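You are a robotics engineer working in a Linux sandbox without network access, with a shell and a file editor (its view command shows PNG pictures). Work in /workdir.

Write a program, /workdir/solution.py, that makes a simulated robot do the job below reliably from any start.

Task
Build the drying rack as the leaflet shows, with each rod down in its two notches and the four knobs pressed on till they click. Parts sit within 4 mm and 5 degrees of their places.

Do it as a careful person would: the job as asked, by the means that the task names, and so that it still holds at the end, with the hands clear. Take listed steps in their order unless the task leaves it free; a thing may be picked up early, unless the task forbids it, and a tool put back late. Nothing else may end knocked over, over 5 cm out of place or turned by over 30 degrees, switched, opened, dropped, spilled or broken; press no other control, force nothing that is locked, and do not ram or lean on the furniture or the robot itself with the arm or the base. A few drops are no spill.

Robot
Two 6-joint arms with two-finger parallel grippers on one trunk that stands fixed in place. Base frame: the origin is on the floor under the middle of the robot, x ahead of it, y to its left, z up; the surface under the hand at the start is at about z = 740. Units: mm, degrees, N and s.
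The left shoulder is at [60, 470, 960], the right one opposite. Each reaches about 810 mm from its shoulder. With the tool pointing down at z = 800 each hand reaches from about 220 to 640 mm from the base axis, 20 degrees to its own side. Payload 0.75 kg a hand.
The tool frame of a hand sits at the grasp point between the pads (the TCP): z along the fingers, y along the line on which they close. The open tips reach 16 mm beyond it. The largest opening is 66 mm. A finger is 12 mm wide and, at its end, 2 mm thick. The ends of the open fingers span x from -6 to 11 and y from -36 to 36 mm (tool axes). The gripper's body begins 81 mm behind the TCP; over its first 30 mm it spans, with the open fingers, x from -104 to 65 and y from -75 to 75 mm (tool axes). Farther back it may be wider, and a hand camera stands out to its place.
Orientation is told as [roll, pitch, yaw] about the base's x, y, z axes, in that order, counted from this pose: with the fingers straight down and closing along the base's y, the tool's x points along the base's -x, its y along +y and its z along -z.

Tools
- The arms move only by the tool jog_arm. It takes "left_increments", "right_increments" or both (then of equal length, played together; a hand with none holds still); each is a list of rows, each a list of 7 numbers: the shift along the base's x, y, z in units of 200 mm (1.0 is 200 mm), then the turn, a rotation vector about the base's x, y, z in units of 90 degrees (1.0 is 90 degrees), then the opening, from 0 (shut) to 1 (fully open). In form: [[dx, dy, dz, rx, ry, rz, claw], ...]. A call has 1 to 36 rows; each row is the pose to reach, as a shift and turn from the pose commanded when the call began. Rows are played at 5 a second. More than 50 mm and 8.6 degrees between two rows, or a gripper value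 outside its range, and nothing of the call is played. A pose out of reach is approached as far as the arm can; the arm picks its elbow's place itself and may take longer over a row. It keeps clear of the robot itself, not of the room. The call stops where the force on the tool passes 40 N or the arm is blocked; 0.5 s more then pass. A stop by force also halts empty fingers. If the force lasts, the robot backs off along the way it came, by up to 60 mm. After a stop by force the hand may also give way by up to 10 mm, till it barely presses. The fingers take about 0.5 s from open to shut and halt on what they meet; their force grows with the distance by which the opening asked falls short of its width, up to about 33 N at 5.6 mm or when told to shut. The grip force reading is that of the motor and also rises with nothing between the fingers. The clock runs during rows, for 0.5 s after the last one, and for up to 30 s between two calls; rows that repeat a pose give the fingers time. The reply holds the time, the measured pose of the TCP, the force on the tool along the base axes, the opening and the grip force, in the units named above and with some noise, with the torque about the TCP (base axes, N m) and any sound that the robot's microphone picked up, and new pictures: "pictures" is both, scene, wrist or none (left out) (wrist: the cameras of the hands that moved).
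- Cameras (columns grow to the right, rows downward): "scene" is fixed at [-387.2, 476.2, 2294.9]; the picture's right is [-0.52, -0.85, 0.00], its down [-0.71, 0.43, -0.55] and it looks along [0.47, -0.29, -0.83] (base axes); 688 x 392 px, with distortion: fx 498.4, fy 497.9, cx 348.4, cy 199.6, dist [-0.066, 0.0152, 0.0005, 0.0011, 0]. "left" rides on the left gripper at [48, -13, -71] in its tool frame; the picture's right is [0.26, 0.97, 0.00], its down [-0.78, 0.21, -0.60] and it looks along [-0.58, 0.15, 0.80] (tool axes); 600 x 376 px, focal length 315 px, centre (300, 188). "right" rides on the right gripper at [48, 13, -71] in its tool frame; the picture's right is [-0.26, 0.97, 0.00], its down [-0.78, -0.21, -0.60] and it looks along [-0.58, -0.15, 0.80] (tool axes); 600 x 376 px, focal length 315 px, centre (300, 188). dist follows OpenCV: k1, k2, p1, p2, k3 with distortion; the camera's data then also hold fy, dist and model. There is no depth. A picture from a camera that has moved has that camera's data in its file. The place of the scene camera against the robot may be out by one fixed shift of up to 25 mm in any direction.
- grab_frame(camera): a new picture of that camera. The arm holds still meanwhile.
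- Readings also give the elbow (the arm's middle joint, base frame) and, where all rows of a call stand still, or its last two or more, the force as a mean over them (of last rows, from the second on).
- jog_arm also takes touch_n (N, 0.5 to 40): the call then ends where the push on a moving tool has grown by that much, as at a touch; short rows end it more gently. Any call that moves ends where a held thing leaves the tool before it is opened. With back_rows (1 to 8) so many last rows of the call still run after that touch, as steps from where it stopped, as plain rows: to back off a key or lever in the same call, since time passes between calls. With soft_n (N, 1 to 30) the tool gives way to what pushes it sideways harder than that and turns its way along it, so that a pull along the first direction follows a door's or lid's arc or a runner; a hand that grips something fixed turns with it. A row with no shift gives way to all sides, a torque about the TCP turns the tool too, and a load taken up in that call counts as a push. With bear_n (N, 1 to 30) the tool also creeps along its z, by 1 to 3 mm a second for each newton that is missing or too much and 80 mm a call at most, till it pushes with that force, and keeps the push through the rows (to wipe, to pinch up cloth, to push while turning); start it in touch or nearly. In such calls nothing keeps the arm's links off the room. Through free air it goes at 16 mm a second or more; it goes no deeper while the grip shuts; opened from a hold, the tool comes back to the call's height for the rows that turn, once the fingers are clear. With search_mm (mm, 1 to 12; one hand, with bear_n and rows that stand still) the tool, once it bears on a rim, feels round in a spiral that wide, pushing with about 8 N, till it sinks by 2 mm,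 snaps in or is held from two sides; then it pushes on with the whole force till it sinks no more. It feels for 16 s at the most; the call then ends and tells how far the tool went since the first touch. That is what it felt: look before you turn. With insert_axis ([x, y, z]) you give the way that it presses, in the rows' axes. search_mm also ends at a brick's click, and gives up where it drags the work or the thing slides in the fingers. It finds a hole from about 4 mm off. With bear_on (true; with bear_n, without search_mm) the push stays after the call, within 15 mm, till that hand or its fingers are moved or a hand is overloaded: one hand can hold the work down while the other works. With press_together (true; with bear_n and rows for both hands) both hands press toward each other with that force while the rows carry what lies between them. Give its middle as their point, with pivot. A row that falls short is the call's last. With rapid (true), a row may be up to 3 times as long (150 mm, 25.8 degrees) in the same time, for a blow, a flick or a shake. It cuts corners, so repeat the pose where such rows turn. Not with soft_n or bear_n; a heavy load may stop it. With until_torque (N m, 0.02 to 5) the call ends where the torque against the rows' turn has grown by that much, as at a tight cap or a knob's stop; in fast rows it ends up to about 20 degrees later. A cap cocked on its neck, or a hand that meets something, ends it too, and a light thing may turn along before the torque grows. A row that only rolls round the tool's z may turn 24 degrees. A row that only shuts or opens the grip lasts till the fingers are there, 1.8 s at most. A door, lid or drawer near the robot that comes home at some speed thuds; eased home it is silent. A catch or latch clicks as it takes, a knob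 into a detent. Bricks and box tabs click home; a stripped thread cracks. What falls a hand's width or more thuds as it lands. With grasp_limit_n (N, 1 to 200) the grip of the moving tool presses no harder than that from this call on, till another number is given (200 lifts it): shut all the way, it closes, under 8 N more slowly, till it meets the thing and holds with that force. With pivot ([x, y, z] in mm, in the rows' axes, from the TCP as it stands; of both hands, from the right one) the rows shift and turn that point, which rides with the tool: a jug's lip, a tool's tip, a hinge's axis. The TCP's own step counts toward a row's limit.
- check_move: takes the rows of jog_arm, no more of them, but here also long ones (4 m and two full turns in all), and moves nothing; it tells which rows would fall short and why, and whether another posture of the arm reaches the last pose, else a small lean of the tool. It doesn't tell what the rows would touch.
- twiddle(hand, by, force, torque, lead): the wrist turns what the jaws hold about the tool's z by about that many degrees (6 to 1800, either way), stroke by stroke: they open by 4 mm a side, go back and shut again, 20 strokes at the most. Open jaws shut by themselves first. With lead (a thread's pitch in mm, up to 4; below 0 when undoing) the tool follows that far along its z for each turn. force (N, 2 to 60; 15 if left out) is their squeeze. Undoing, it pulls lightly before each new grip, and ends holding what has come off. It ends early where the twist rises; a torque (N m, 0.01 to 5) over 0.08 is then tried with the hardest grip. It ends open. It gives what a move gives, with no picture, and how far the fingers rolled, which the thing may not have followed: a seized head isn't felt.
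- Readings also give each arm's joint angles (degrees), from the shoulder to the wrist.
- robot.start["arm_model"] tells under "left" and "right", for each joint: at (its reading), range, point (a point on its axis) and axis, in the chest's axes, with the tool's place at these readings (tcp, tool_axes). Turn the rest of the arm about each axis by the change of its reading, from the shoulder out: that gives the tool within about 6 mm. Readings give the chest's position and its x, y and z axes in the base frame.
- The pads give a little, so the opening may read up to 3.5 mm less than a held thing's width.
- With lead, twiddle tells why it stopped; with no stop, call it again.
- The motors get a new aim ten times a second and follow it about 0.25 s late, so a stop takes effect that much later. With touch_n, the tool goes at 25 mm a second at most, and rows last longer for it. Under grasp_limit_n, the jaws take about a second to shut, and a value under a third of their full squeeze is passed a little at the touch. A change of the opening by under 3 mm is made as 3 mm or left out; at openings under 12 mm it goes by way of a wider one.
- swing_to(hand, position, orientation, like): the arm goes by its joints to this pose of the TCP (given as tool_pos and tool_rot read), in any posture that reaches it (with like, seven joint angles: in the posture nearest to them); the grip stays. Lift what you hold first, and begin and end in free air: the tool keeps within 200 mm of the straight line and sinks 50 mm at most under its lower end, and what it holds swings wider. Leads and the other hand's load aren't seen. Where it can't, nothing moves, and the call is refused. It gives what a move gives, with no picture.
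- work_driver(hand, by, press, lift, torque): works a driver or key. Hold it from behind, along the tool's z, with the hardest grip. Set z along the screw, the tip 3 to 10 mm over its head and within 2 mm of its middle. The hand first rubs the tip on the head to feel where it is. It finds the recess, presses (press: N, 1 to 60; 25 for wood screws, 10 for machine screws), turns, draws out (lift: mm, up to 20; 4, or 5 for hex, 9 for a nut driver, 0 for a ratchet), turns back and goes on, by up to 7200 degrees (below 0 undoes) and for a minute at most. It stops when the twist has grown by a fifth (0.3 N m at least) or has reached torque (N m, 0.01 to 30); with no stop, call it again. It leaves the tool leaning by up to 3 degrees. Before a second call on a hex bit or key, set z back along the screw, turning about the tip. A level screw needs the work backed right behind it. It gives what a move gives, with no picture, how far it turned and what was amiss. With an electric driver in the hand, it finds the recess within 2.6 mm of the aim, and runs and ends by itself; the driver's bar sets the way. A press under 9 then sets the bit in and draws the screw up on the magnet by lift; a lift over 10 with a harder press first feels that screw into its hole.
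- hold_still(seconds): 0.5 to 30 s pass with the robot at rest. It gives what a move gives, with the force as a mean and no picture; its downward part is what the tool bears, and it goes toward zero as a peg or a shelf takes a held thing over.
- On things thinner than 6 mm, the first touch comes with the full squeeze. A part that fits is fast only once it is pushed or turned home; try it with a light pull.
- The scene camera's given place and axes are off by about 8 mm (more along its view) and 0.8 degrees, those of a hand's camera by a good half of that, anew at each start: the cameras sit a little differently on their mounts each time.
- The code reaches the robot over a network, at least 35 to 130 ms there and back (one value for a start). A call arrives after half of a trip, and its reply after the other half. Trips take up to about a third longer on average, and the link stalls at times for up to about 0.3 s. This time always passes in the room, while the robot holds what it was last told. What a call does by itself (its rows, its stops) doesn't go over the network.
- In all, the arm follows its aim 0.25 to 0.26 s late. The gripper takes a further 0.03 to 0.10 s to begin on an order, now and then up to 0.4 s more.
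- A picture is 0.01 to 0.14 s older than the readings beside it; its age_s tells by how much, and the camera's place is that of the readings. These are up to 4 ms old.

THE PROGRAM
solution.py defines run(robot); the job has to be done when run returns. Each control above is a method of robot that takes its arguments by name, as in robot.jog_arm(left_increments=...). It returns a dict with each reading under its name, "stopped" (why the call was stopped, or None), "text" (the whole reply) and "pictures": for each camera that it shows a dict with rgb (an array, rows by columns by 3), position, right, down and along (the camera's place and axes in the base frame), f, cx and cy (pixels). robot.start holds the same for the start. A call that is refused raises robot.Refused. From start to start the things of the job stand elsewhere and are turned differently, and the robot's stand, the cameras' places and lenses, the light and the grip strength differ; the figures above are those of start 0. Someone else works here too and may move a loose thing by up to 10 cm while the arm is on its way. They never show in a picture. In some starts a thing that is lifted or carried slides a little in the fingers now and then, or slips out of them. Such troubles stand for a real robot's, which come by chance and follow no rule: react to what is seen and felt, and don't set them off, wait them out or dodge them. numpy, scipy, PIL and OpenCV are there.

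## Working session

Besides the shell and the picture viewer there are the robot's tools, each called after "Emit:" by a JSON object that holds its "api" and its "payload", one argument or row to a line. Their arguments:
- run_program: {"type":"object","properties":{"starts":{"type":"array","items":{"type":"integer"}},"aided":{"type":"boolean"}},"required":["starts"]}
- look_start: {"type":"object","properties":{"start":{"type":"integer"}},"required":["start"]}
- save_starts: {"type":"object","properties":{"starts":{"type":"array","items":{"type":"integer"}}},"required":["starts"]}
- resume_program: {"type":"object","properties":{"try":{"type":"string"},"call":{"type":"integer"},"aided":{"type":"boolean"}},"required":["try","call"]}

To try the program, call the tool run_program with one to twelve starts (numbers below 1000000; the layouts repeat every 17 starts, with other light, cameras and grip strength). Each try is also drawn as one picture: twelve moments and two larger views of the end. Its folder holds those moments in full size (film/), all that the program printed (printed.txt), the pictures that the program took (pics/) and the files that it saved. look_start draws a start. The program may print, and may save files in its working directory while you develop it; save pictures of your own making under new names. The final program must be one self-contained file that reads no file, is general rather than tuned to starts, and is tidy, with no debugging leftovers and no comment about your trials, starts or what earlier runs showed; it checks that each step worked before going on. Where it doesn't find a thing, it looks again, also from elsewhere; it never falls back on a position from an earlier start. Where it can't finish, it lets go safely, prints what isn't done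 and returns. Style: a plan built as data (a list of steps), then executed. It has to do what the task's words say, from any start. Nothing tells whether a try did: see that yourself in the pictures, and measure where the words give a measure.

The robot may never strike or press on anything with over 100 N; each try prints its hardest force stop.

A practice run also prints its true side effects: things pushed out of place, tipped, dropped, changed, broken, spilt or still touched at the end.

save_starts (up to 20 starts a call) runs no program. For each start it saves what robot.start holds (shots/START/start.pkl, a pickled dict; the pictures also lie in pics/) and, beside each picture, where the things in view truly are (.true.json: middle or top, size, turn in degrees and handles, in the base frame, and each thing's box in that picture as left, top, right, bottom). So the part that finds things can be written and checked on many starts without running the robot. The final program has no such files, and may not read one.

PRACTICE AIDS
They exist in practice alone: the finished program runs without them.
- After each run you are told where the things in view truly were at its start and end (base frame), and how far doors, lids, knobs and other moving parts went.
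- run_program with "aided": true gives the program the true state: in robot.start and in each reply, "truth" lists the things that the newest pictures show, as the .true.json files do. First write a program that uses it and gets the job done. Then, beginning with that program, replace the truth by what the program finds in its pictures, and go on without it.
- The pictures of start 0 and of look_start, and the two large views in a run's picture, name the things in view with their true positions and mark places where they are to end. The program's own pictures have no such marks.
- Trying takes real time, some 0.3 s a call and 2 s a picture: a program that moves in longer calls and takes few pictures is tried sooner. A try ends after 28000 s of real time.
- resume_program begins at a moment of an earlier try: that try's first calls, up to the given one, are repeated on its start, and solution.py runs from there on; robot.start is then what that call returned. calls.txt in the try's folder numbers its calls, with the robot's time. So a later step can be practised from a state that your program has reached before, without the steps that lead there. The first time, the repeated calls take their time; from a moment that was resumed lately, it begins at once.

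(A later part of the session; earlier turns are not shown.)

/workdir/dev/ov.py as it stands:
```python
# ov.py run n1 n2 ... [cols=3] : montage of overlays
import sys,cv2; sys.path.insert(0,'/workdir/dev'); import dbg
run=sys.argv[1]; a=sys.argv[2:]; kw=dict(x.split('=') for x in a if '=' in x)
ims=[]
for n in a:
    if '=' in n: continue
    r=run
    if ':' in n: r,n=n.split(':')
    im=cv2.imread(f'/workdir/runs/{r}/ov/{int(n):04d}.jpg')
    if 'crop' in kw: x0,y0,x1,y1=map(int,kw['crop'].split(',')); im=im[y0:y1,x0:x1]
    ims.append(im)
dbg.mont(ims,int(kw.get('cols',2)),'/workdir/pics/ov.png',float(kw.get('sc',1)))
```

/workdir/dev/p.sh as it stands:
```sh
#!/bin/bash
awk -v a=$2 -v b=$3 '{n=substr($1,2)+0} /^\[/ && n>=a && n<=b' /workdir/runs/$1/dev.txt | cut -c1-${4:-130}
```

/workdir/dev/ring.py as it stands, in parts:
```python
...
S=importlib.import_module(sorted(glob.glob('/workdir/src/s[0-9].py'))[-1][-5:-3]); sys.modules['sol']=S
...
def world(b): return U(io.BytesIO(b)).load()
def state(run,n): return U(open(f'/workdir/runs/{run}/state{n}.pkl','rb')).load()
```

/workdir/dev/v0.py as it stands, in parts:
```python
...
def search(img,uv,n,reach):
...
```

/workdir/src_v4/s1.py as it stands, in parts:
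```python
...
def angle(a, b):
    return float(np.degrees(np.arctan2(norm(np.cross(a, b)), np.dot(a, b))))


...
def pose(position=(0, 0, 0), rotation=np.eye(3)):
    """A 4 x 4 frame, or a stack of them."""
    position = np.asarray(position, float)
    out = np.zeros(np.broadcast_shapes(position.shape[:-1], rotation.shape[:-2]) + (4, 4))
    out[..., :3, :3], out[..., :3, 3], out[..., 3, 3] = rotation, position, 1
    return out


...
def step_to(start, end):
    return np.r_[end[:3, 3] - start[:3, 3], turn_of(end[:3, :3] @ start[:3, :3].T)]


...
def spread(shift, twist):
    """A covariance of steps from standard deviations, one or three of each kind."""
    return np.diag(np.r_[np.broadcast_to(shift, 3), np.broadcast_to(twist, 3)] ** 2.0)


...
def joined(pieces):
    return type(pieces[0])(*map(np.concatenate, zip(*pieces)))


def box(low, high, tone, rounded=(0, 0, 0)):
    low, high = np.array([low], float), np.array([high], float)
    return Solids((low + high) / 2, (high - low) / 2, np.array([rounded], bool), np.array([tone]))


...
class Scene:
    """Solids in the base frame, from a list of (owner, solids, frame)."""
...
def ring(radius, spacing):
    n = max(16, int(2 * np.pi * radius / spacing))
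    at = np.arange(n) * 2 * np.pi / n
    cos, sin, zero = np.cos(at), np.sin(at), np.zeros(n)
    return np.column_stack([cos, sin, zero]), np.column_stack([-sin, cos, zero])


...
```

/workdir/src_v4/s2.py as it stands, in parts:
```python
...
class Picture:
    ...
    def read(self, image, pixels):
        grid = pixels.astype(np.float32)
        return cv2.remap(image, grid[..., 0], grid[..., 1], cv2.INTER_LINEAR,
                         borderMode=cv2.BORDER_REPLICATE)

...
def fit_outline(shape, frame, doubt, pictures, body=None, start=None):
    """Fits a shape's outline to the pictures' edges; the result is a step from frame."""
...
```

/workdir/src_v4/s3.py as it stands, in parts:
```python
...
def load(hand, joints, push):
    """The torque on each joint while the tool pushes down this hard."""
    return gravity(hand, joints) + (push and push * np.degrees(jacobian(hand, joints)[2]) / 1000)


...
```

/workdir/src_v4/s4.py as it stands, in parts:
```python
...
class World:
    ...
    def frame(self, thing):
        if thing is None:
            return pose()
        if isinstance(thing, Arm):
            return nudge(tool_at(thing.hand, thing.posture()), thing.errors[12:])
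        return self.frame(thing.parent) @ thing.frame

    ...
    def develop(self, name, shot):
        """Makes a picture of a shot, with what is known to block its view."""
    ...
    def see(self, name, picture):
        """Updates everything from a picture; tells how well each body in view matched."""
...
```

View /workdir/pics/ov.png

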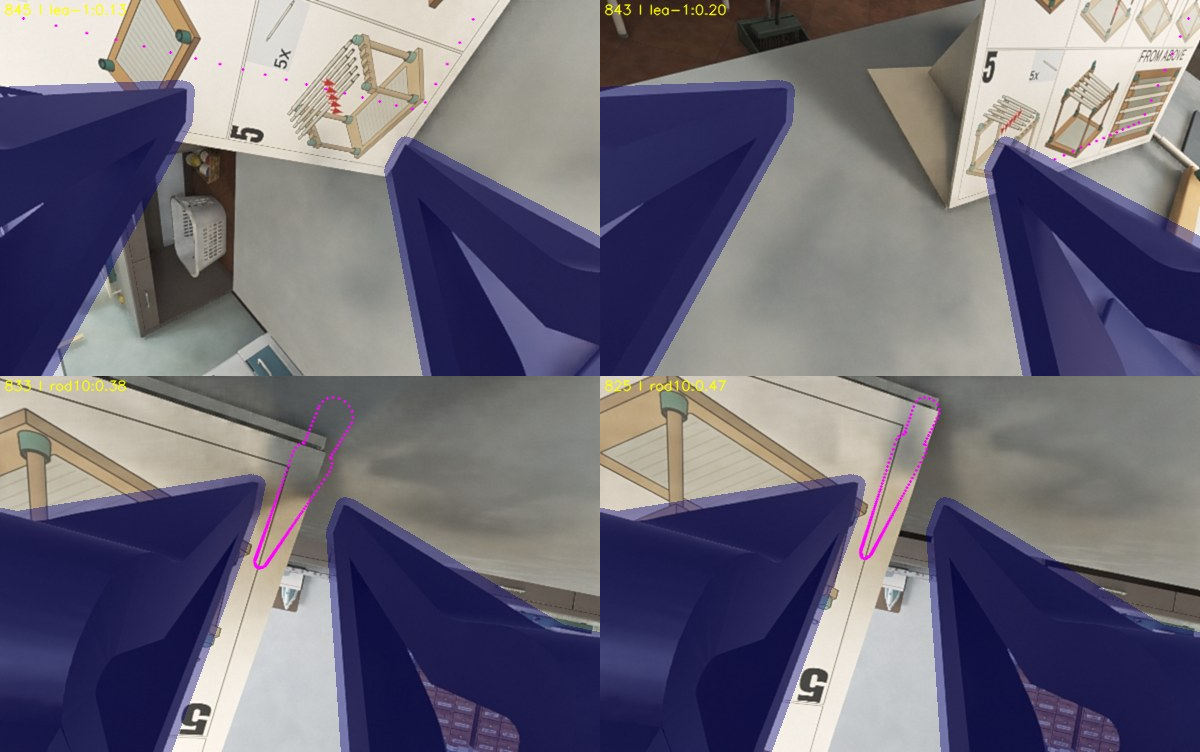

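```bash
cd /workdir; cat src/s2.py
```

```text
from s1 import *


# ---------------------------------------------------------------- pictures

Sight = namedtuple("Sight", "point normal tone")
Fit = namedtuple("Fit", "frame information pull support count")


class Picture:
    """One picture with its camera's optics, split into the tones that outlines show in."""

    def __init__(self, shot):
        self.frame = pose(shot["position"], orthonormal(np.column_stack(
            [shot["right"], shot["down"], shot["along"]])))
        self.focal = np.array([shot["f"], shot.get("fy") or shot["f"]])
        self.centre = np.array([shot["cx"] - 0.5, shot["cy"] - 1.0])
        self.rgb = np.asarray(shot["rgb"])
        if shot.get("dist") is not None:
            optics = np.eye(3)
            optics[0, 0], optics[1, 1], optics[:2, 2] = *self.focal, self.centre
            self.rgb = cv2.undistort(self.rgb, optics, np.asarray(shot["dist"], float))
        self.size = np.array(self.rgb.shape[1::-1])
        colour = self.rgb.astype(np.float32)
        sample = colour[::4, ::4].reshape(-1, 3)
        grey = sample[(np.ptp(sample, axis=1) < 0.22 * sample.max(1)) & (sample.max(1) > 60)]
        if len(grey) > 300:
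            colour /= np.median(grey / grey.mean(1, keepdims=True), axis=0)
        red, green, blue = cv2.split(colour)
        light = (red + green + blue) / 3
        self.tones = [red - blue, green - red, blue - 0.5 * red, light, -light, light, np.maximum(light, 130)]
        red, green, blue = cv2.split(cv2.GaussianBlur(colour, (0, 0), 1.0))
        light = (red + green + blue) / 3 + 25
        wood = np.minimum((red - blue) / light - 0.2, 2 * (green / (red + 5) - 0.56))
        self.classes = {WOOD: np.clip(wood / 0.08, -1, 1),
                        TEAL: np.clip(((green - red) / light - 0.15) / 0.06, -1, 1),
                        LIGHT: 3 * np.log(light / 130) - np.clip(wood / 0.08, 0, 1)}
        self.free = np.ones(self.rgb.shape[:2], np.uint8)
        self.hiding = [("platform", PLATFORM, pose())]
        self.scene = Scene(self.hiding)

    def pixels(self, points):
        local = place(inverse(self.frame), points)
        depth = local[..., 2:]
        return np.where(depth > 1, local[..., :2] / np.maximum(depth, 1) * self.focal + self.centre, -1e3)

    def read(self, image, pixels):
        grid = pixels.astype(np.float32)
        return cv2.remap(image, grid[..., 0], grid[..., 1], cv2.INTER_LINEAR,
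                         borderMode=cv2.BORDER_REPLICATE)

    def shows(self, pixels):
        at = np.clip(pixels, 0, self.size - 1).astype(int)
        inside = ((pixels > 4) & (pixels < self.size - 5)).all(-1)
        return inside & (self.free[at[..., 1], at[..., 0]] > 0)

    def cover(self, hulls, margin):
        """Marks what these convex things, which lie in front of the camera, hide."""
        for hull in hulls:
            local = place(inverse(self.frame), hull)
            local = local[local[:, 2] > 0.5]
            corners = np.clip(local[:, :2] / local[:, 2:] * self.focal + self.centre, -2e4, 2e4)
            shape = cv2.convexHull(corners.astype(np.int32))
            cv2.fillConvexPoly(self.free, shape, 0)
            cv2.polylines(self.free, [shape], True, 0, int(2 * margin + 1))

    def sight(self, shape, frame, body=None, everywhere=False):
        """The points of a shape's outline that should show here, in the shape's own frame."""
        eye = origin(self.frame)
        local_eye = place(inverse(frame), eye)
        edges = shape.outline(local_eye, np.clip(norm(local_eye) / 60, 2, 8))
        normal = unit(np.cross(edges.point - local_eye, edges.along))
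        normal *= np.sign((normal * edges.outward).sum(1))[:, None]
        keep = everywhere | self.shows(self.pixels(place(frame, edges.point)))
        point, normal, tone = edges.point[keep], normal[keep], edges.tone[keep]
        if not keep.any():
            return Sight(point, normal, tone)
        rays = place(frame, point + 0.9 * normal) - eye
        own, own_tone = Scene([(shape, shape.solids, frame)]).hit(eye, unit(rays))
        other, other_tone = self.scene.hit(eye, unit(rays), without=body)
        behind = np.where(own < other, own_tone, other_tone)
        keep = (np.minimum(own, other) > np.linalg.norm(rays, axis=1) - 3) & (behind != tone)
        if shape is ROD:
            tone = np.where(behind == WOOD, WHITE, SHADED)
        return Sight(point[keep], normal[keep], tone[keep])

    def gradients(self, sight, frame):
        """The outline's pixels, its normals there, and its pixels' shift per step of the frame."""
        point, normal = place(frame, sight.point), sight.normal @ frame[:3, :3].T
        depth = np.maximum((point - origin(self.frame)) @ self.frame[:3, 2], 10)
        flat = normal @ self.frame[:3, :2]
        scale = self.focal[0] / depth / np.maximum(np.linalg.norm(flat, axis=1), 0.2)
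        rates = np.hstack([normal, np.radians(np.cross(point - origin(frame), normal))])
        return self.pixels(point), unit(flat), rates * scale[:, None], scale

    def contrast(self, sight, frames, width):
        """For each frame, how much the tones drop across the outline, this far to each side."""
        score = np.zeros(len(frames))
        rotations, shifts = frames[:, :3, :3].transpose(0, 2, 1), origin(frames)[:, None]
        for tone in np.unique(sight.tone):
            rows = np.flatnonzero(sight.tone == tone)
            rows = rows[::len(rows) // 120 + 1]
            inner, outer = (self.pixels((sight.point[rows] + side * sight.normal[rows]) @ rotations + shifts)
                            for side in (-width, width))
            image = cv2.blur(self.tones[tone], (3, 3))
            drop = np.tanh((self.read(image, inner) - self.read(image, outer)) / 25)
            score += np.where(self.shows(inner) & self.shows(outer), drop, 0.3).sum(1)
        return score

    def find_edges(self, pixels, normals, tones, reach):
        """For each pixel, how far along its normal its tone drops off, and by how much."""
        steps = np.arange(-np.ceil(reach.max()) - 2, np.ceil(reach.max()) + 2.1, 0.5)
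        across = normals[:, ::-1] * [-1, 1]
        drop = np.zeros((len(pixels), len(steps) - 4))

        def drops(tone, rows):
            grid = pixels[rows, None] + steps[:, None] * normals[rows, None]
            profile = sum(self.read(self.tones[tone], grid + k * across[rows, None]) for k in (-1, 0, 1))
            return (profile[:, :-4] + profile[:, 1:-3] - profile[:, 3:-1] - profile[:, 4:]) / 6

        for tone in np.unique(tones):
            rows = tones == tone
            drop[rows] = drops(tone, rows)
            if tone == TEAL:
                # The glossy plastic turns grey where it is seen at a slant.
                shading = np.minimum(np.abs(drops(LIGHT, rows)), 30)
                drop[rows] += 0.4 * shading * np.clip(drop[rows] / 3 + 0.7, 0, 1)
            elif tone == SHADED:
                # A white rod in the gripper's shadow may be darker than what lies behind it.
                drop[rows] = np.maximum(drop[rows], -0.7 * drop[rows])
            elif tone == WOOD:
                drop[rows] += np.clip(0.3 * drops(GLARE, rows), 0, 15)
        steps = steps[3:-3]
        before, here, after = drop[:, :-2], drop[:, 1:-1], drop[:, 2:]
        peaks = (here >= before) & (here > after) & (np.abs(steps) <= reach[:, None])
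        merit = peaks * np.sqrt(np.maximum(here, 0)) * np.exp(-0.5 * (steps / reach[:, None]) ** 2)
        best = np.arange(len(pixels)), merit.argmax(1)
        a, b, c = before[best], here[best], after[best]
        found = merit[best] > 0
        return steps[best[1]] + found * 0.25 * (a - c) / np.minimum(a - 2 * b + c, -1e-6), b * found


def grope(shape, frame, doubt, pictures, body=None, samples=400):
    """Moves a roughly known frame to where the shape's outline shows most contrast."""
    random = np.random.RandomState(0)
    certainty = np.linalg.inv(doubt)
    mean, scatter = np.zeros(6), doubt
    width = min(0.7 * shape.radius, np.sqrt(doubt[:3, :3].trace()) / 2 + 3, 18)
    for width in np.geomspace(width, max(1.5, width / 4), 6):
        steps = mean + random.randn(samples, 6) @ np.linalg.cholesky(scatter).T
        frames = pose(origin(frame) + steps[:, :3], turns(steps[:, 3:]) @ frame[:3, :3])
        score = -0.5 * ((steps @ certainty) * steps).sum(1)
        for picture in pictures:
            sight = picture.sight(shape, nudge(frame, mean), body, everywhere=True)
            score += picture.contrast(sight, frames, width)
        best = steps[np.argsort(-score)[:samples // 16]]
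        mean, scatter = best.mean(0), 1.5 * np.cov(best.T) + 0.01 * scatter
    return nudge(frame, mean)


def fit_outline(shape, frame, doubt, pictures, body=None, start=None):
    """Fits a shape's outline to the pictures' edges; the result is a step from frame."""
    certainty = np.diag(np.r_[np.zeros(6), np.full(GLARE, 0.8)])
    certainty[:6, :6] = np.linalg.inv(doubt)
    state = np.r_[np.zeros(6) if start is None else step_to(frame, start), np.zeros(GLARE)]
    sighted = None
    for narrowing in (1, 0.6, 0.3, 0.12, 0):
        current = nudge(frame, state)
        if sighted is None or norm(state[:6] - sighted) > 2:
            sighted = state[:6].copy()
            sights = [(picture, picture.sight(shape, current, body)) for picture in pictures]
            sights = [(picture, sight) for picture, sight in sights if len(sight.tone)]
            count = sum(len(sight.tone) for _, sight in sights)
            if count < 12:
                return Fit(current, None, None, 0.0, count)
        rows = []
        for picture, sight in sights:
            pixels, normals, rates, scale = picture.gradients(sight, current)
            reach = np.minimum(3 * np.sqrt(((rates @ doubt) * rates).sum(1)), 4 + 6 * scale)
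            noise = np.hypot(0.3, 0.15 * scale)
            reach = np.maximum(narrowing * reach, 1 + 3 * noise)
            found, strength = picture.find_edges(pixels, normals, sight.tone, reach)
            biases = np.eye(GLARE)[sight.tone] * noise[:, None]
            rows.append((np.hstack([rates, biases]), found, strength > 6, reach, noise))
        rates, found, clear, reach, noise = map(np.concatenate, zip(*rows))
        found = found + rates[:, :6] @ state[:6]
        for _ in range(3):
            miss = found - rates @ state
            weights = clear / (1 + (miss / (0.4 * reach)) ** 2) ** 2 / noise ** 2 / 3
            information, pull = rates.T @ (rates * weights[:, None]), rates.T @ (weights * found)
            state = np.linalg.solve(information + certainty, pull)
    matched = clear & (np.abs(found - rates @ state) < 2.7 * noise)
    support = matched.mean()
    if shape.axis is not None and shape.length > 50:
        ends = np.abs(unit(rates[:, :3]) @ current[:3, :3] @ shape.axis) > 0.4
        support = min(support, (matched[ends].sum() + 3) / (ends.sum() + 3) + 0.15)
    biases = information[:6, 6:] @ np.linalg.inv(information[6:, 6:] + certainty[6:, 6:])
    return Fit(nudge(frame, state), information[:6, :6] - biases @ information[6:, :6],
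               pull[:6] - biases @ pull[6:], float(support), count)


def plan_view(pictures, tone, height, low, high, cell, without=()):
    """What the pictures show of a tone's class on a level plane, and where they show it."""
    grid = np.stack(np.meshgrid(np.arange(low[0], high[0], cell), np.arange(low[1], high[1], cell),
                                [height], indexing="ij"), -1)[:, :, 0]
    total, weight = np.zeros((2,) + grid.shape[:2], np.float32)
    for picture in pictures:
        pixels = picture.pixels(grid)
        shown = picture.shows(pixels)
        rays = grid[shown] - origin(picture.frame)
        lengths = np.linalg.norm(rays, axis=1)
        hiding = Scene([*picture.hiding, *without])
        depth, behind = hiding.hit(origin(picture.frame), unit(rays))
        share = np.zeros(shown.shape, np.float32)
        share[shown] = (depth > lengths - 3) * (behind != tone) * (300 / lengths) ** 2
        total += share * picture.read(picture.classes[tone], pixels)
        weight += share
    return total / (weight + 1e-6), (weight > 0).astype(np.float32)


def footprint(shape, rotation, cell):
    """Masks, seen from above, of a shape's own tone and of the other tones in and round it."""
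    band = max(7.0, 2 * cell)
    at = np.arange(-1 - (shape.length + shape.radius) // (2 * cell) - band // cell, 1) * cell
    at = np.r_[at, -at[-2::-1]]
    grid = np.stack(np.meshgrid(at, at, [0.0], indexing="ij"), -1).reshape(-1, 3)
    tones = Scene([(shape, shape.solids, pose(rotation=rotation))]).hit(Z * 1e4, unit(grid - Z * 1e4))[1]
    own = (tones == shape.tone).reshape(len(at), -1).astype(np.float32)
    size = int(2 * round(band / cell) + 1)
    whole = cv2.dilate((tones >= 0).reshape(own.shape).astype(np.float32),
                       cv2.getStructuringElement(cv2.MORPH_ELLIPSE, (size, size)))
    return own, whole - own


def match_footprint(shape, rotation, yaws, view, shown, cell):
    """For each cell, how well the shape stands out there at its best yaw, and that yaw."""
    masks = footprint(shape, rotation, cell)
    middle = (len(masks[0]) - 1) / 2
    scores = []
    for yaw in yaws:
        spin = cv2.getRotationMatrix2D((middle, middle), float(yaw), 1.0)
        means, shares = [], []
        for mask in masks:
            mask = cv2.warpAffine(mask, spin, mask.shape)
            mask /= mask.sum()
            shares.append(cv2.filter2D(shown, -1, mask, borderType=cv2.BORDER_CONSTANT))
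            means.append(cv2.filter2D(view, -1, mask, borderType=cv2.BORDER_CONSTANT)
                         / np.maximum(shares[-1], 0.05))
        scores.append((means[0] - means[1]) / 2 * np.sqrt(np.maximum(np.minimum(*shares), 0)))
    return np.max(scores, axis=0), np.asarray(yaws)[np.argmax(scores, axis=0)]
```

```bash
cd /workdir; python3 dev/ov.py 018_start116 5 10 11 47 cols=2 sc=1.0 && echo ok; ls runs/018_start116/pics | head
```

```text
ok
000_left.json
000_left.png
000_right.json
000_right.png
000_scene.json
000_scene.png
002_left.json
002_left.png
004_right.json
004_right.png
```

View /workdir/pics/ov.png

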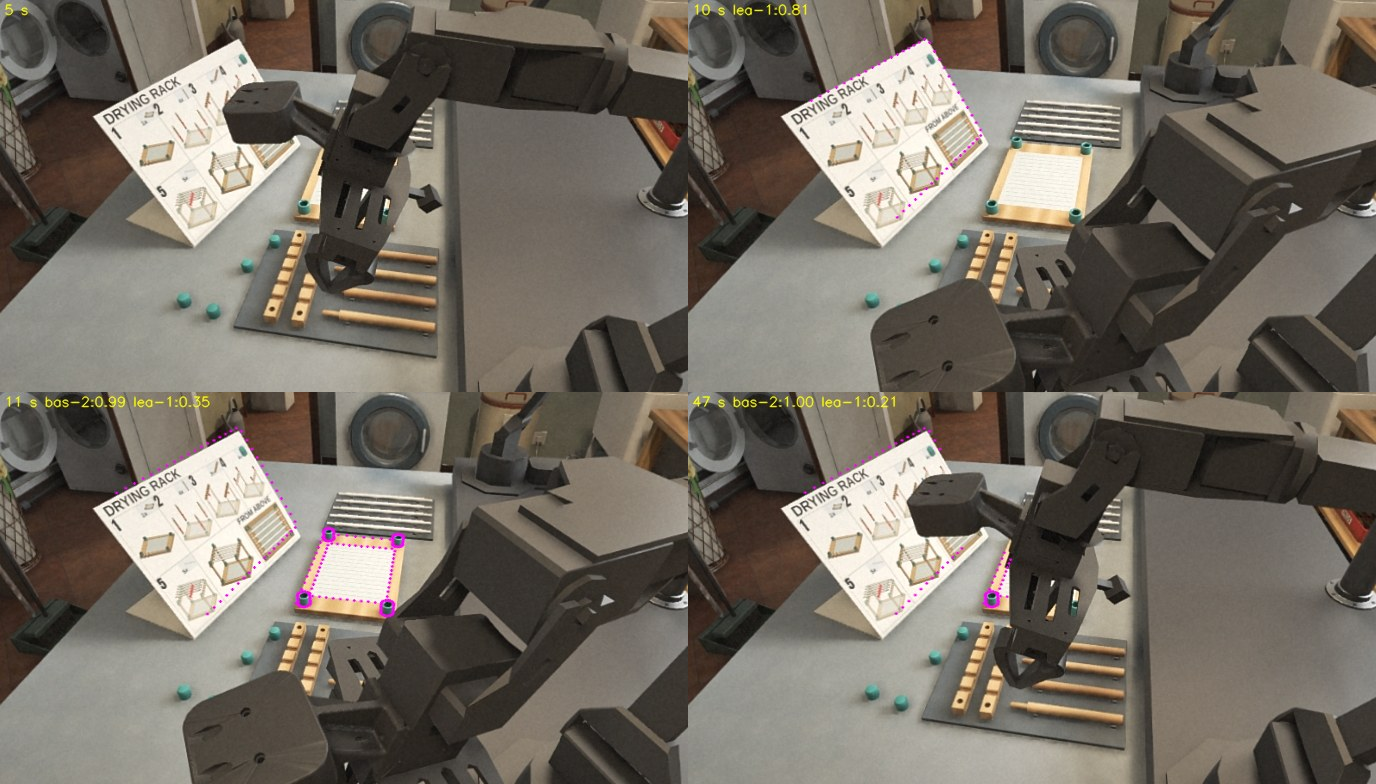

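```bash
cd /workdir; cat dev/ring.py; cat runs/018_start116/pics/005_scene.json | head -c 700; echo; python3 - <<'E'
import sys; sys.path.insert(0,'/workdir/dev')
from ring import *
import json,cv2
from PIL import Image
d=json.load(open('runs/018_start116/pics/005_scene.json'))
K=np.array([[d['f'],0,d['cx']],[0,d.get('fy',d['f']),d['cy']],[0,0,1.]])
obj=np.array([(0,210,297),(0,-210,297),(0,-210,0),(0,210,0)],float); px=np.array([(94,117),(241,40),(301,148),(192,247)],float)
ok,r,t=cv2.solvePnP(obj,px,K,None,flags=cv2.SOLVEPNP_IPPE)
C=S.pose(d['position'],np.column_stack([d['right'],d['down'],d['along']])); F=C@S.pose(t.ravel(),cv2.Rodrigues(r)[0])
print(np.round(F,2), S.angle(F[:3,2],S.Z), cv2.projectPoints(obj,r,t,K,None)[0].reshape(-1,2)-px)
w=state('018_start116',47).world; print(np.round(w.leaflet.frame,2)); print(np.round(S.step_to(C,w.frame(w.cameras['scene'])),1))
E
```

```text
import sys,pickle,types,io; sys.path.insert(0,'/workdir/src'); sys.path.insert(0,'/workdir/dev')
import importlib,glob
S=importlib.import_module(sorted(glob.glob('/workdir/src/s[0-9].py'))[-1][-5:-3]); sys.modules['sol']=S
import dbg,numpy as np,cv2
SH={s.name:s for s in (S.BASE,S.LEAFLET,S.POST,S.RAIL,S.KNOB,S.ROD)}
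class U(pickle.Unpickler):
    def persistent_load(s,p): return None if p=='robot' else SH[p]
def ring(run,n): return {k:(name,w,shot) for k,name,w,shot in pickle.load(open(f'/workdir/runs/{run}/ring{n}.pkl','rb'))}
def world(b): return U(io.BytesIO(b)).load()
def state(run,n): return U(open(f'/workdir/runs/{run}/state{n}.pkl','rb')).load()
{"position": [274.6, 738.9, 1402.1], "right": [-0.9865, -0.1638, 0.0], "down": [-0.1034, 0.6227, -0.7756], "along": [0.1271, -0.7651, -0.6312], "f": 438.7, "cx": 348.4, "cy": 199.6, "fy": 438.3, "dist": [-0.066, 0.0152, 0.0005, 0.0011, 0], "model": "radial", "age_s": 0.09}
[[  0.84   0.28   0.47 621.97]
 [ -0.24   0.96  -0.15 -18.82]
 [ -0.49   0.01   0.87 775.4 ]
 [  0.     0.     0.     1.  ]] 29.548262200286118 [[-0.29 -1.32]
 [ 0.23  1.06]
 [-0.26 -0.87]
 [ 0.33  1.04]]
[[  0.85   0.22   0.48 654.45]
 [ -0.18   0.97  -0.13 -90.99]
 [ -0.5    0.02   0.87 737.66]
 [  0.     0.     0.     1.  ]]
[ -4.2  -0.6 -16.5   0.7  -0.5   0.6]
```

```bash
cd /workdir; dev/p.sh 018_start104 975 990 220 | grep "look\|MIS" | sed 's/pos[0-9]:[0-9.]* //g; s/kno[0-9]:[0-9.]* //g' | cut -c1-150 | grep -v "MISFIT post\|MISFIT knob"; grep "fitted rod" runs/018_start104/dev.txt | cut -c1-100; echo; dev/p.sh 018_start108 864 879 220 | grep "look\|MIS" | sed 's/pos[0-9]:[0-9.]* //g; s/kno[0-9]:[0-9.]* //g' | cut -c1-150| grep -v "MISFIT post\|MISFIT knob"; grep "fitted rod" runs/018_start108/dev.txt | cut -c1-100
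```

```text
[977 2281s]   look left bas-2:0.97 lea-1:0.51 rai4:0.87 rod10:0.84 rod11:0.90 rod14:0.87
[979 2286s]   look left rai4:0.85 rai5:0.75 rod10:0.88 rod11:0.93 rod12:0.88 rod13:0.72 rod14:0.92
[981 2288s]   look left bas-2:0.95 lea-1:0.76 rai4:0.88 rai5:0.73 rod10:0.99 rod11:1.00 rod12:0.97 rod13:0.86 rod14:1.00
[985 2294s]   look right lea-1:0.82 rai4:0.94 rai5:0.72 rod10:0.99 rod11:0.98 rod12:0.88 rod14:0.93
[987 2298s]   look right bas-2:0.93 rai4:0.86 rai5:0.87 rod10:0.94 rod11:0.88 rod12:0.99 rod13:0.90 rod14:0.80
[989 2303s]   look right bas-2:0.97 lea-1:0.33 rai5:0.82 rod10:1.00 rod11:0.97 rod12:1.00 rod13:0.97 rod14:0.98
[990 2306s] MISFIT rail 0.7
[990 2306s] MISFIT rail 1.0
[990 2306s] MISFIT rod 0.9
[990 2306s] MISFIT rod 3.9
[990 2306s] MISHAP the rod at 32.0 is out of its place
[736 1769s]    fitted rod 64.0 [ 64.1   0.5 192.7] [-0.1 57.3 -0.1]
[782 1869s]    fitted rod 32.0 [ 31.5   0.2 193. ] [ 0.1 57.3 -0. ]
[820 1951s]    fitted rod 0.0 [ -0.7   0.4 193.4] [ 0.1 57.3 -0.1]
[883 2107s]    fitted rod -32.0 [-32.1   0.2 192.8] [ 0.  57.3  0.1]
[975 2276s]    fitted rod -64.0 [-63.6  -0.6 192.4] [-0.3 57.3  0.4]
[1042 2417s]    fitted rod 32.0 [ 32.5  -0.7 192.7] [-0.2 57.3 -0. ]
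[1057 2450s]    fitted rod 32.0 [ 32.5  -0.5 193.2] [-0.2 57.3  0. ]

[866 2022s]   look left bas-2:0.80 lea-1:1.00 rai5:0.88 rod10:0.97 rod11:0.93 rod12:0.86 rod14:0.86
[868 2027s]   look left rai4:0.88 rai5:0.93 rod10:0.98 rod11:0.97 rod12:0.97 rod13:0.88 rod14:0.78
[870 2030s]   look left bas-2:0.91 lea-1:0.84 rai4:0.84 rai5:0.88 rod10:0.77 rod11:0.86 rod12:0.98 rod13:0.75 rod14:0.84
[874 2038s]   look right rai4:0.94 rai5:0.91 rod10:0.99 rod11:0.99 rod12:0.99 rod13:0.71 rod14:0.71
[876 2043s]   look right bas-2:0.93 rai4:0.89 rod10:0.96 rod11:0.83 rod12:0.79 rod13:0.82 rod14:0.70
[878 2049s]   look right bas-2:1.00 rai4:0.93 rai5:0.87 rod10:0.87 rod11:0.98 rod12:0.74 rod13:0.30 rod14:0.86
[879 2053s] MISFIT rail 1.1
[879 2053s] MISFIT rail 1.1
[879 2053s] MISFIT rod 5.2
[879 2053s] MISHAP the rod at 64.0 is out of its place
[705 1668s]    fitted rod 64.0 [ 65.2   0.7 192.9] [ 0.2 57.3  0. ]
[747 1768s]    fitted rod 32.0 [ 33.4   0.6 192.8] [ 0.1 57.3  0.1]
[785 1846s]    fitted rod 0.0 [  1.2  -0.  193.6] [ 0.1 57.3 -0. ]
[817 1922s]    fitted rod -32.0 [-31.    0.3 194. ] [ 0.1 57.3 -0.2]
[864 2017s]    fitted rod -64.0 [-63.1   0.6 193.2] [ 0.1 57.3  0. ]
[946 2190s]    fitted rod 64.0 [ 65.2   0.2 193. ] [ 0.2 57.3  0.1]
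[961 2220s]    fitted rod 64.0 [ 65.3   0.5 192.7] [ 0.1 57.3 -0. ]
```

```bash
cd /workdir; dev/p.sh 018_start106 572 662 130 | grep -v "held\|travel" | sed 's/pos[0-9]:[0-9.]* //g; s/kno[0-9]:[0-9.]* //g; s/lea-1:[0-9.]* //' | awk 'NR<75' | cut -c1-110
```

```text
[572 1343s]   look scene bas-2:0.90 lea-1:1.00
[573 1350s]   jog r 23r [454.3 -87.3 972.5] F [-2.2 -2.7 -0.9] gap 10.5 
[574 1351s]   look right bas-2:1.00 rod11:0.96
[575 1352s]   jog l 3r [ 331.2  468.6 1093.4] F [ 1.5 -0.1  0. ] gap 65.5 
[576 1359s]   jog l 24r [527.7  65.5 996.4] F [-4.4  2.5 -0.1] gap 65.5 
[577 1359s]   look left bas-2:0.96 rai4:0.72 rai5:0.88 rod11:0.87
[578 1369s]   jog l 36r [ 249.7  -23.3 1061.4] F [-0.5  4.  -1.2] gap 65.5 
[579 1371s]   jog l 2r [ 250.3  -24.2 1062. ] F [ 0.7  4.2 -1.3] gap 65.5 
[580 1371s]   look left rai4:0.88 rai5:0.68 rod10:1.00 rod11:0.95
[581 1374s]   jog r 5r [455.4 -87.6 961.4] F [0.3 0.7 2.7] gap 10.5 
[582 1375s]   jog r 5r [455.4 -87.4 956.9] F [0.3 0.  1.5] gap 10.5 
[583 1376s]   look left rai4:0.94 rai5:0.77 rod11:0.95
[583 1376s] LOWER [ 0.3  0.4 13.3  0.1  0.   0.2] goal [455.2 -87.9 943.6]
[584 1378s]   jog r 5r [455.2 -87.5 951. ] F [0.  0.3 1.2] gap 10.5 
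[585 1381s]   jog r 5r [455.5 -86.8 947.6] F [1.1 0.6 3.8] gap 10.5 
[586 1385s]   jog r 4r [456.2 -86.4 947.7] F [-0.7 -0.5  4.8] gap 10.5 
[587 1388s]   jog r 4r [456.2 -86.5 947.5] F [-1.3 -1.4  3.7] gap 10.5 push 3
[588 1391s]   jog r 4r [456.8 -86.1 947.6] F [ 0.5 -0.1  4.1] gap 10.5 
[588 1391s] LOWERED left 3.8 [ 1.6  1.8  3.9  0.4 -0.6 -0.1]
[589 1392s]   look left rai4:0.90 rai5:0.44 rod11:0.94
[590 1396s]   jog r 4r [456.7 -87.  947.8] F [3.  4.1 0.4] gap 10.5 
[590 1396s] LOWER [0.  0.  3.7 0.  0.  0. ] goal [456.7 -87.  944.1]
[591 1400s]   jog r 4r [458.5 -86.7 947.5] F [-0.8  1.   4.7] gap 10.5 
[592 1403s]   jog r 4r [457.4 -86.5 947.1] F [-2.6 -3.   3.6] gap 10.5 push 3
[593 1406s]   jog r 4r [458.1 -86.2 947.6] F [0.8 1.2 4.8] gap 10.5 
[593 1406s] LOWERED left 3.0 [ 1.4  0.8  3.5  0.2 -0.7  0.1]
[594 1408s]   look left rai4:0.68 rai5:0.47 rod11:0.94
[595 1412s]   jog r 5r [457.1 -86.7 947.9] F [ 3.6  3.8 -0.2] gap 10.5 
[595 1412s] LOWER [0.  0.  3.8 0.  0.  0. ] goal [457.1 -86.7 944.2]
[596 1415s]   jog r 4r [459.  -85.5 947.7] F [-1.7 -0.6  7.6] gap 10.5 
[597 1419s]   jog r 4r [457.5 -86.  947.3] F [-1.  -2.5  1.4] gap 10.5 push 3
[598 1422s]   jog r 4r [457.8 -85.6 947.6] F [-1.   1.   2.5] gap 10.5 
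[598 1422s] LOWERED left 3.2 [ 0.7  1.1  3.5  0.2 -0.3 -0.1]
[599 1422s]   look left rai4:0.65 rai5:0.48 rod11:0.90
[600 1426s]   jog r 5r [457.4 -85.5 947.8] F [ 1.5  4.5 -1.3] gap 10.5 
[600 1426s] LOWER [0.  0.  3.9 0.  0.  0. ] goal [457.4 -85.5 944. ]
[601 1430s]   jog r 4r [458.8 -85.2 947.4] F [-1.   0.3  6.6] gap 10.5 
[602 1433s]   jog r 4r [457.1 -85.8 947.6] F [-2.7 -2.8  1.6] gap 10.5 push 3
[603 1436s]   jog r 4r [457.8 -86.3 947.4] F [0.3 0.7 2.5] gap 10.5 
[603 1436s] LOWERED left 3.5 [ 0.4 -0.8  3.5  0.3  0.1 -0.6]
[604 1437s]   look left rai4:0.91 rai5:0.69 rod11:0.97
[605 1441s]   jog r 7r [457.2 -86.1 964.1] F [-0.1  1.5 -1.6] gap 10.5 
[606 1442s]   look right bas-2:1.00 rod11:0.98
[607 1443s]   jog l 3r [ 252.8  -23.2 1062.5] F [ 0.7 -4.8  0.2] gap 65.5 
[608 1444s]   look left rai4:0.90 rai5:0.70 rod11:1.00
[609 1452s]   jog l 33r [ 520.9   66.5 1007.5] F [-2.4  0.7 -0.3] gap 65.5 
[610 1453s]   look left bas-2:0.97 rai4:0.79 rai5:0.87 rod11:0.89
[611 1455s]   jog r 4r [454.8 -86.7 962. ] F [0.9 1.2 1.2] gap 10.5 
[612 1457s]   jog r 5r [454.6 -87.  956. ] F [0.7 0.1 1.1] gap 10.5 
[613 1457s]   look left bas-2:0.97 rai4:0.79 rai5:0.86 rod11:0.88
[613 1457s] LOWER [-0.4  0.5 12.8 -0.2 -0.  -0.1] goal [454.8 -87.4 943.2]
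[614 1459s]   jog r 5r [454.6 -87.  952. ] F [ 0.5 -0.5  0.6] gap 10.5 
[615 1463s]   jog r 5r [455.  -86.5 948.5] F [-0.1  0.4  2.8] gap 10.5 
[616 1467s]   jog r 5r [457.3 -86.  946.9] F [1.7 1.9 7.4] gap 10.5 
[617 1470s]   jog r 4r [458.3 -84.  947.4] F [-3.3 -4.1  1.8] gap 10.5 
[618 1474s]   jog r 4r [457.4 -83.4 947.1] F [3.1 2.2 2.4] gap 10.5 push 3
[619 1477s]   jog r 4r [458.2 -83.7 947.3] F [-0.2 -0.2  1.9] gap 10.5 
[619 1477s] LOWERED left 3.7 [ 3.4  3.7  4.1  0.3 -0.3  0. ]
[620 1478s]   look left bas-2:0.97 rai4:0.84 rai5:0.84 rod11:0.90
[621 1482s]   jog r 4r [458.2 -84.6 947.7] F [ 2.5  4.1 -0.2] gap 10.5 
[621 1482s] LOWER [0.  0.  4.6 0.  0.  0. ] goal [458.2 -84.6 943.1]
[622 1485s]   jog r 5r [459.6 -83.6 947.5] F [-0.5  0.9  7.1] gap 10.5 
[623 1488s]   jog r 4r [458.5 -83.9 947.1] F [-1.9 -2.4  4.1] gap 10.5 push 3
[624 1491s]   jog r 4r [458.8 -83.6 947.5] F [0.5 0.6 3.6] gap 10.5 
[624 1491s] LOWERED left 4.0 [ 0.7  1.   4.4  0.3 -0.5  0. ]
[625 1492s]   look left bas-2:0.97 rai4:0.82 rai5:0.87 rod11:0.90
[626 1495s]   jog r 5r [458.5 -84.  947.9] F [ 2.   4.2 -0.4] gap 10.5 
[626 1495s] LOWER [0. 0. 5. 0. 0. 0.] goal [458.5 -84.  942.9]
[627 1499s]   jog r 5r [459.9 -83.5 947.6] F [-2.2 -1.   6.2] gap 10.5 
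[628 1502s]   jog r 4r [459.3 -84.8 946.8] F [-1.9 -1.3  8.4] gap 10.5 push 3
[629 1505s]   jog r 3r [459.  -84.6 946.9] F [-1.7 -2.   6.6] gap 10.5 push 3
[630 1508s]   jog r 4r [458.9 -84.  947.3] F [-1.3 -1.7  3.5] gap 10.5 
[630 1508s] LOWERED left 3.9 [ 0.4  0.   4.4 -0.  -0.4 -0.2]
[631 1509s]   look left bas-2:0.97 rai4:0.85 rai5:0.85 rod11:0.93
```

```bash
cd /workdir; dev/p.sh 018_start106 574 662 130 | grep "held\|LOWERED\|MISF\|fitted" | cut -c1-100 | awk '{$2="";print}' ; python3 dev/ov.py 018_start106 589 620 cols=2 sc=1.2 && echo ok
```

```text
[574  held [ 3.8 0.2 11.4] [-57.3 0.1 0.1] sd vs base [0.7 1.4 0.8 0.3 1. 0.3]
[577  held [ 3.6 0.1 12.4] [-57.3 0.1 -0.3] sd vs base [0.2 0.3 0.2 0.1 1. 0.1]
[580  held [ 3.7 0.1 12.3] [-57.3 0.1 -0.3] sd vs base [0.2 0.2 0.2 0.1 1. 0.1]
[583  held [ 3.8 0.1 12.3] [-57.3 0.1 -0.3] sd vs base [0.3 0.3 0.3 0.1 1. 0.1]
[588  LOWERED left 3.8 [ 1.6 1.8 3.9 0.4 -0.6 -0.1]
[589  held [ 3.5 0.1 12.6] [-57.3 0. -1.6] sd vs base [0.7 0.5 0.4 0.2 1.1 0.5]
[593  LOWERED left 3.0 [ 1.4 0.8 3.5 0.2 -0.7 0.1]
[594  held [ 3.7 0.1 12.7] [-57.3 0. -1.3] sd vs base [0.8 0.4 0.4 0.2 1.2 0.5]
[598  LOWERED left 3.2 [ 0.7 1.1 3.5 0.2 -0.3 -0.1]
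[599  held [ 4.1 0.1 12.6] [-57.3 0. -1.1] sd vs base [0.9 0.4 0.5 0.2 1.3 0.5]
[603  LOWERED left 3.5 [ 0.4 -0.8 3.5 0.3 0.1 -0.6]
[604  held [ 4. 0.1 12.8] [-57.3 0. -0.9] sd vs base [0.9 0.4 0.5 0.3 1.4 0.6]
[606  held [ 3.7 0. 12.1] [-57.3 -0.2 -0.8] sd vs base [0.9 1.2 0.7 0.3 1.4 0.3]
[608  held [ 4.1 0. 12. ] [-57.3 -0.2 -0.8] sd vs base [0.5 0.3 0.3 0.1 1.4 0.2]
[610  held [ 3.9 0. 12. ] [-57.3 -0.2 -0.8] sd vs base [0.3 0.2 0.2 0.1 1.4 0.1]
[613  held [ 3.9 0. 12.1] [-57.3 -0.2 -0.8] sd vs base [0.3 0.3 0.2 0.1 1.4 0.1]
[619  LOWERED left 3.7 [ 3.4 3.7 4.1 0.3 -0.3 0. ]
[620  held [ 3.6 0. 11.7] [-57.3 -0.5 -2.1] sd vs base [0.4 0.4 0.3 0.1 1.5 0.2]
[624  LOWERED left 4.0 [ 0.7 1. 4.4 0.3 -0.5 0. ]
[625  held [ 3.3 0. 12. ] [-57.3 -0.6 -2. ] sd vs base [0.4 0.5 0.3 0.1 1.6 0.2]
[630  LOWERED left 3.9 [ 0.4 0. 4.4 -0. -0.4 -0.2]
[631  held [ 3.4 -0. 11.9] [-57.3 -0.6 -2. ] sd vs base [0.4 0.5 0.4 0.1 1.6 0.2]
[635  LOWERED left 4.6 [ 1.1 0.9 4.9 0.3 0. -0.4]
[636  held [ 3.4 -0. 11.9] [-57.3 -0.5 -1.6] sd vs base [0.5 0.5 0.4 0.2 1.7 0.2]
[638  held [ 3.2 0.1 11.3] [-57.3 -0.2 -1.4] sd vs base [0.5 0.8 0.6 0.3 1.7 0.2]
[641  held [ 3. -0. 12.] [-57.3 -0.1 -1.6] sd vs base [0.4 0.4 0.2 0.1 1.7 0.2]
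[644  held [ 3. 0. 12.] [-57.3 -0.1 -1.7] sd vs base [0.3 0.3 0.2 0.1 1.7 0.1]
[647  held [ 2.9 -0. 12. ] [-57.3 -0.1 -1.7] sd vs base [0.3 0.4 0.2 0.1 1.7 0.1]
[649  held [ 2.9 -0. 12.1] [-57.3 -0.1 -1.7] sd vs base [0.3 0.3 0.2 0.1 1.7 0.1]
[655  LOWERED left 0.6 [-0.1 1.2 0.8 0.3 0. 0.2]
[656  held [ 3.2 -0. 11.8] [-57.3 -0. -1.5] sd vs base [0.4 0.5 0.3 0.1 1.8 0.2]
[660  MISFIT rod 1.9
[662  fitted rod 64.0 [ 65.1 -2. 192.5] [ 0.1 57.3 0.1]
ok
```

View /workdir/pics/ov.png

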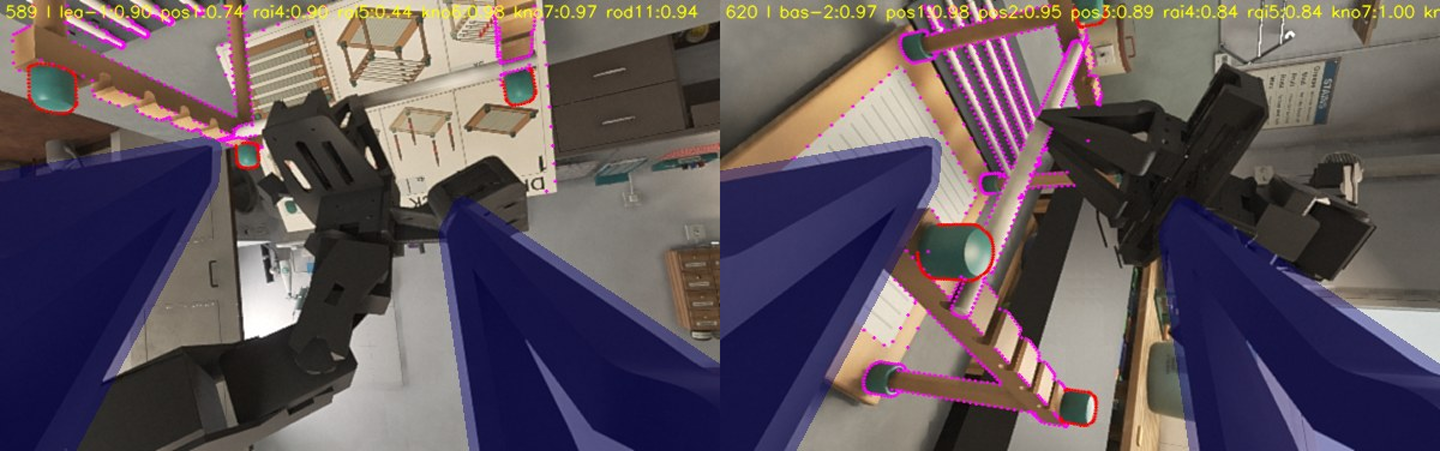

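```bash
cd /workdir; cat > dev/rodstat.py <<'E'
import sys,re,numpy as np,glob
def arr(s): return np.array([float(x) for x in s.split()])
rows=[]
for run in sys.argv[1:]:
    L=open(f'/workdir/runs/{run}/dev.txt').read().split('\n'); rod=False; cur=None
    for l in L:
        if ' STEP ' in l: rod='rod' in l
        if not rod: continue
        m=re.search(r'LOWER \[(.*?)\] goal \[(.*?)\]',l)
        if m: cur=dict(run=run,n=l.split()[0][1:],m0=arr(m[1]),goal=arr(m[2]),seq=[]) if arr(m[1])[2]>9 else None; continue
        m=re.search(r'jog r \d+r \[(.*?)\]',l)
        if m and cur and 'left' not in cur: cur['seq'].append(arr(m[1])-cur['goal'])
        m=re.search(r'LOWERED left (\S+)',l)
        if m and cur and 'left' not in cur: cur['left']=float(m[1]); rows.append(cur)
        m=re.search(r'held \[.*?\] \[(.*?)\]',l)
        if m and cur and 'left' in cur and 'tilt' not in cur: cur['tilt']=arr(m[1])
ok=[r for r in rows if r['left']<1.5]
print(len(rows),'lowerings',len(ok),'at once')
for k,nm in ((0,'step1'),(1,'step2'),(2,'step3'),(-1,'end')):
    A=np.array([r['seq'][k] for r in ok if len(r['seq'])>k]); print(nm,'mean',A.mean(0).round(2),'sd',A.std(0).round(2))
A=np.array([r['m0'][:3] for r in ok]); print('start',A.mean(0).round(2),A.std(0).round(2))
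for r in rows:
    if r['left']>=1.5: print(r['run'],r['n'],r['m0'][:3],[tuple(np.round(s,1).tolist()) for s in r['seq'][:2]],r['left'],r.get('tilt'))
E
python3 dev/rodstat.py $(ls runs | grep "018_\|017_")
```

```text
102 lowerings 85 at once
step1 mean [-0.   -0.12  6.87] sd [0.45 0.57 1.57]
step2 mean [0.   0.03 2.17] sd [0.48 0.7  1.78]
step3 mean [0.3  0.22 0.47] sd [0.58 0.76 0.96]
end mean [0.44 0.22 0.42] sd [0.74 1.07 0.88]
start [1.000e-02 2.000e-02 1.222e+01] [0.28 0.36 1.12]
017_start1 568 [-0.   0.7 12.3] [(0.3, 1.0, 6.6), (0.9, 1.5, 4.1)] 4.0 [-55.8  -0.2  12.9]
017_start1 589 [-0.4  0.4 10.3] [(0.2, 0.7, 6.5), (0.9, 1.0, 4.4)] 4.3 [-55.7  -0.8  13.3]
017_start1 603 [ 0.   0.9 13. ] [(0.5, 1.5, 6.2), (0.2, 1.3, 4.8)] 4.5 [-56.1  -0.5  11.4]
017_start1 662 [ 0.2  0.6 12.6] [(0.3, 1.2, 10.9), (0.4, 1.3, 8.6)] 6.3 [-55.4  -0.1  14.5]
017_start1 727 [ 0.5  0.2 10.4] [(1.1, 1.2, 5.7), (0.9, 1.6, 4.0)] 3.9 [-57.3  -0.3  -1.1]
017_start1 790 [-0.5  0.3 10. ] [(0.5, 1.3, 5.2), (1.6, 1.4, 3.8)] 3.8 [-57.3  -0.4  -1.3]
017_start1 836 [-0.2  0.9 13.2] [(-0.2, 1.1, 6.0), (0.5, 1.9, 3.0)] 3.0 [-57.2  -0.4  -2.5]
017_start11 565 [ 0.2  0.3 12.7] [(-0.4, -1.6, 7.4), (0.1, -0.8, 4.6)] 3.7 [-57.3   0.3   1.2]
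017_start11 686 [-0.2  0.  13.4] [(-0.3, -1.0, 7.8), (-0.2, -1.9, 3.7)] 3.3 [-57.3   0.2   1.2]
017_start11 704 [ 0.1  0.2 11.5] [(-0.4, -1.6, 4.7), (1.3, -0.6, 3.0)] 3.0 [-57.2   0.3   2.5]
017_start13 601 [-0.5  0.4 15. ] [(-0.3, 0.6, 11.4), (-0.2, 0.9, 7.0)] 3.8 [-57.3  -0.1  -1.7]
017_start4 605 [-0.2  0.7 11.7] [(-0.7, 1.7, 8.3), (-0.6, 0.7, 4.7)] 2.3 [-57.3  -0.1   0.1]
017_start4 674 [ 0.   0.2 13.3] [(0.1, 0.5, 8.9), (0.1, 0.9, 4.8)] 3.4 [-57.3  -0.2  -1.6]
018_start104 839 [ 0.1 -0.8 12.7] [(-0.1, 0.1, 7.8), (0.4, -0.1, 3.7)] 3.6 [-50.3  -0.1 -27.4]
018_start106 583 [ 0.3  0.4 13.3] [(0.0, 0.4, 7.4), (0.3, 1.1, 4.0)] 3.8 [-57.3   0.   -1.6]
018_start106 613 [-0.4  0.5 12.8] [(-0.2, 0.4, 8.8), (0.2, 0.9, 5.3)] 3.7 [-57.3  -0.5  -2.1]
018_start114 664 [-0.8 -0.1 12.2] [(-0.7, 0.2, 7.9), (0.0, 0.2, 5.2)] 4.0 [-57.3   0.1  -0.4]
```

```bash
cd /workdir; cat > dev/t11.py <<'E'
import sys,glob,re; sys.path.insert(0,'/workdir/dev')
from ring import *
import s1
L=S.LEAFLET
def shape(half,height,thick=3.):
    L.HALF,L.HEIGHT=half,height
    L.solids=S.joined([S.box((0.5,-half+3,3),(1,half-3,height-3),S.LIGHT),S.box((1,-half,0),(130,half,height),S.DARK)])
sets=[]
for f in sorted(glob.glob('/workdir/runs/018_*/ring*.pkl')):
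    run,n=f.split('/')[-2],int(re.findall(r'ring(\d+)',f)[0])
    if '116' in run or sum(s[0]==run for s in sets)>=1 or n<500: continue
    pics=[]
    for k,(name,wb,shot) in ring(run,n).items():
        w=world(wb); p=w.develop(name,shot); m=w.see(name,p)
        if w.leaflet in m: pics.append(p)
    if len(pics)>=4: sets.append((run,w,pics))
print([(r,len(p)) for r,_,p in sets])
for half,height in ((210,297),(213,303),(215,303),(215,307),(217,307),(213,307),(213,300)):
    shape(half,height); out=[]
    for run,w,pics in sets:
        f=w.leaflet.frame; d=S.spread(6,1.)
        for p in pics:
            p.scene=S.Scene([t for t in p.hiding if t[0] is not w.leaflet and getattr(t[0],'shape',None) is not L])
        fit=S.fit_outline(L,f,d,pics,None); fit=S.fit_outline(L,fit.frame,S.spread(2,.4),pics,None)
        out.append(f'{fit.support:.2f}/z{fit.frame[2,3]-740:.0f}/l{S.angle(fit.frame[:3,2],S.Z):.1f}')
    print(half,height,*out)
E
timeout 500 python3 dev/t11.py
```

```text
[('018_start100', 4), ('018_start104', 5), ('018_start106', 4), ('018_start108', 5), ('018_start109', 6), ('018_start111', 7), ('018_start114', 5)]
210 297 0.63/z7/l30.2 0.62/z4/l28.5 0.76/z6/l28.8 0.90/z5/l30.2 0.81/z5/l29.4 0.88/z4/l29.3 0.92/z-0/l29.4
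213 303 0.76/z1/l29.8 0.66/z3/l29.5 0.76/z4/l29.8 0.90/z3/l30.3 0.83/z1/l29.7 0.92/z1/l29.7 0.93/z1/l29.5
215 303 0.71/z0/l29.7 0.60/z4/l29.8 0.76/z3/l29.4 0.90/z3/l30.3 0.73/z-1/l29.5 0.85/z1/l29.8 0.93/z1/l29.9
215 307 0.84/z-1/l30.0 0.60/z2/l30.2 0.71/z4/l31.0 0.77/z1/l30.4 0.76/z-1/l29.9 0.91/z-0/l30.0 0.94/z0/l29.7
217 307 0.76/z-2/l29.8 0.58/z3/l30.3 0.70/z4/l31.2 0.79/z0/l30.4 0.69/z-0/l29.5 0.79/z-0/l29.9 0.93/z-1/l29.9
213 307 0.83/z-0/l30.0 0.65/z4/l30.9 0.73/z5/l31.2 0.80/z3/l30.2 0.81/z2/l30.4 0.91/z1/l30.1 0.93/z1/l29.4
213 300 0.59/z4/l30.0 0.57/z4/l29.2 0.73/z4/l28.8 0.87/z4/l30.3 0.77/z0/l29.4 0.89/z2/l29.6 0.92/z-0/l29.7
```

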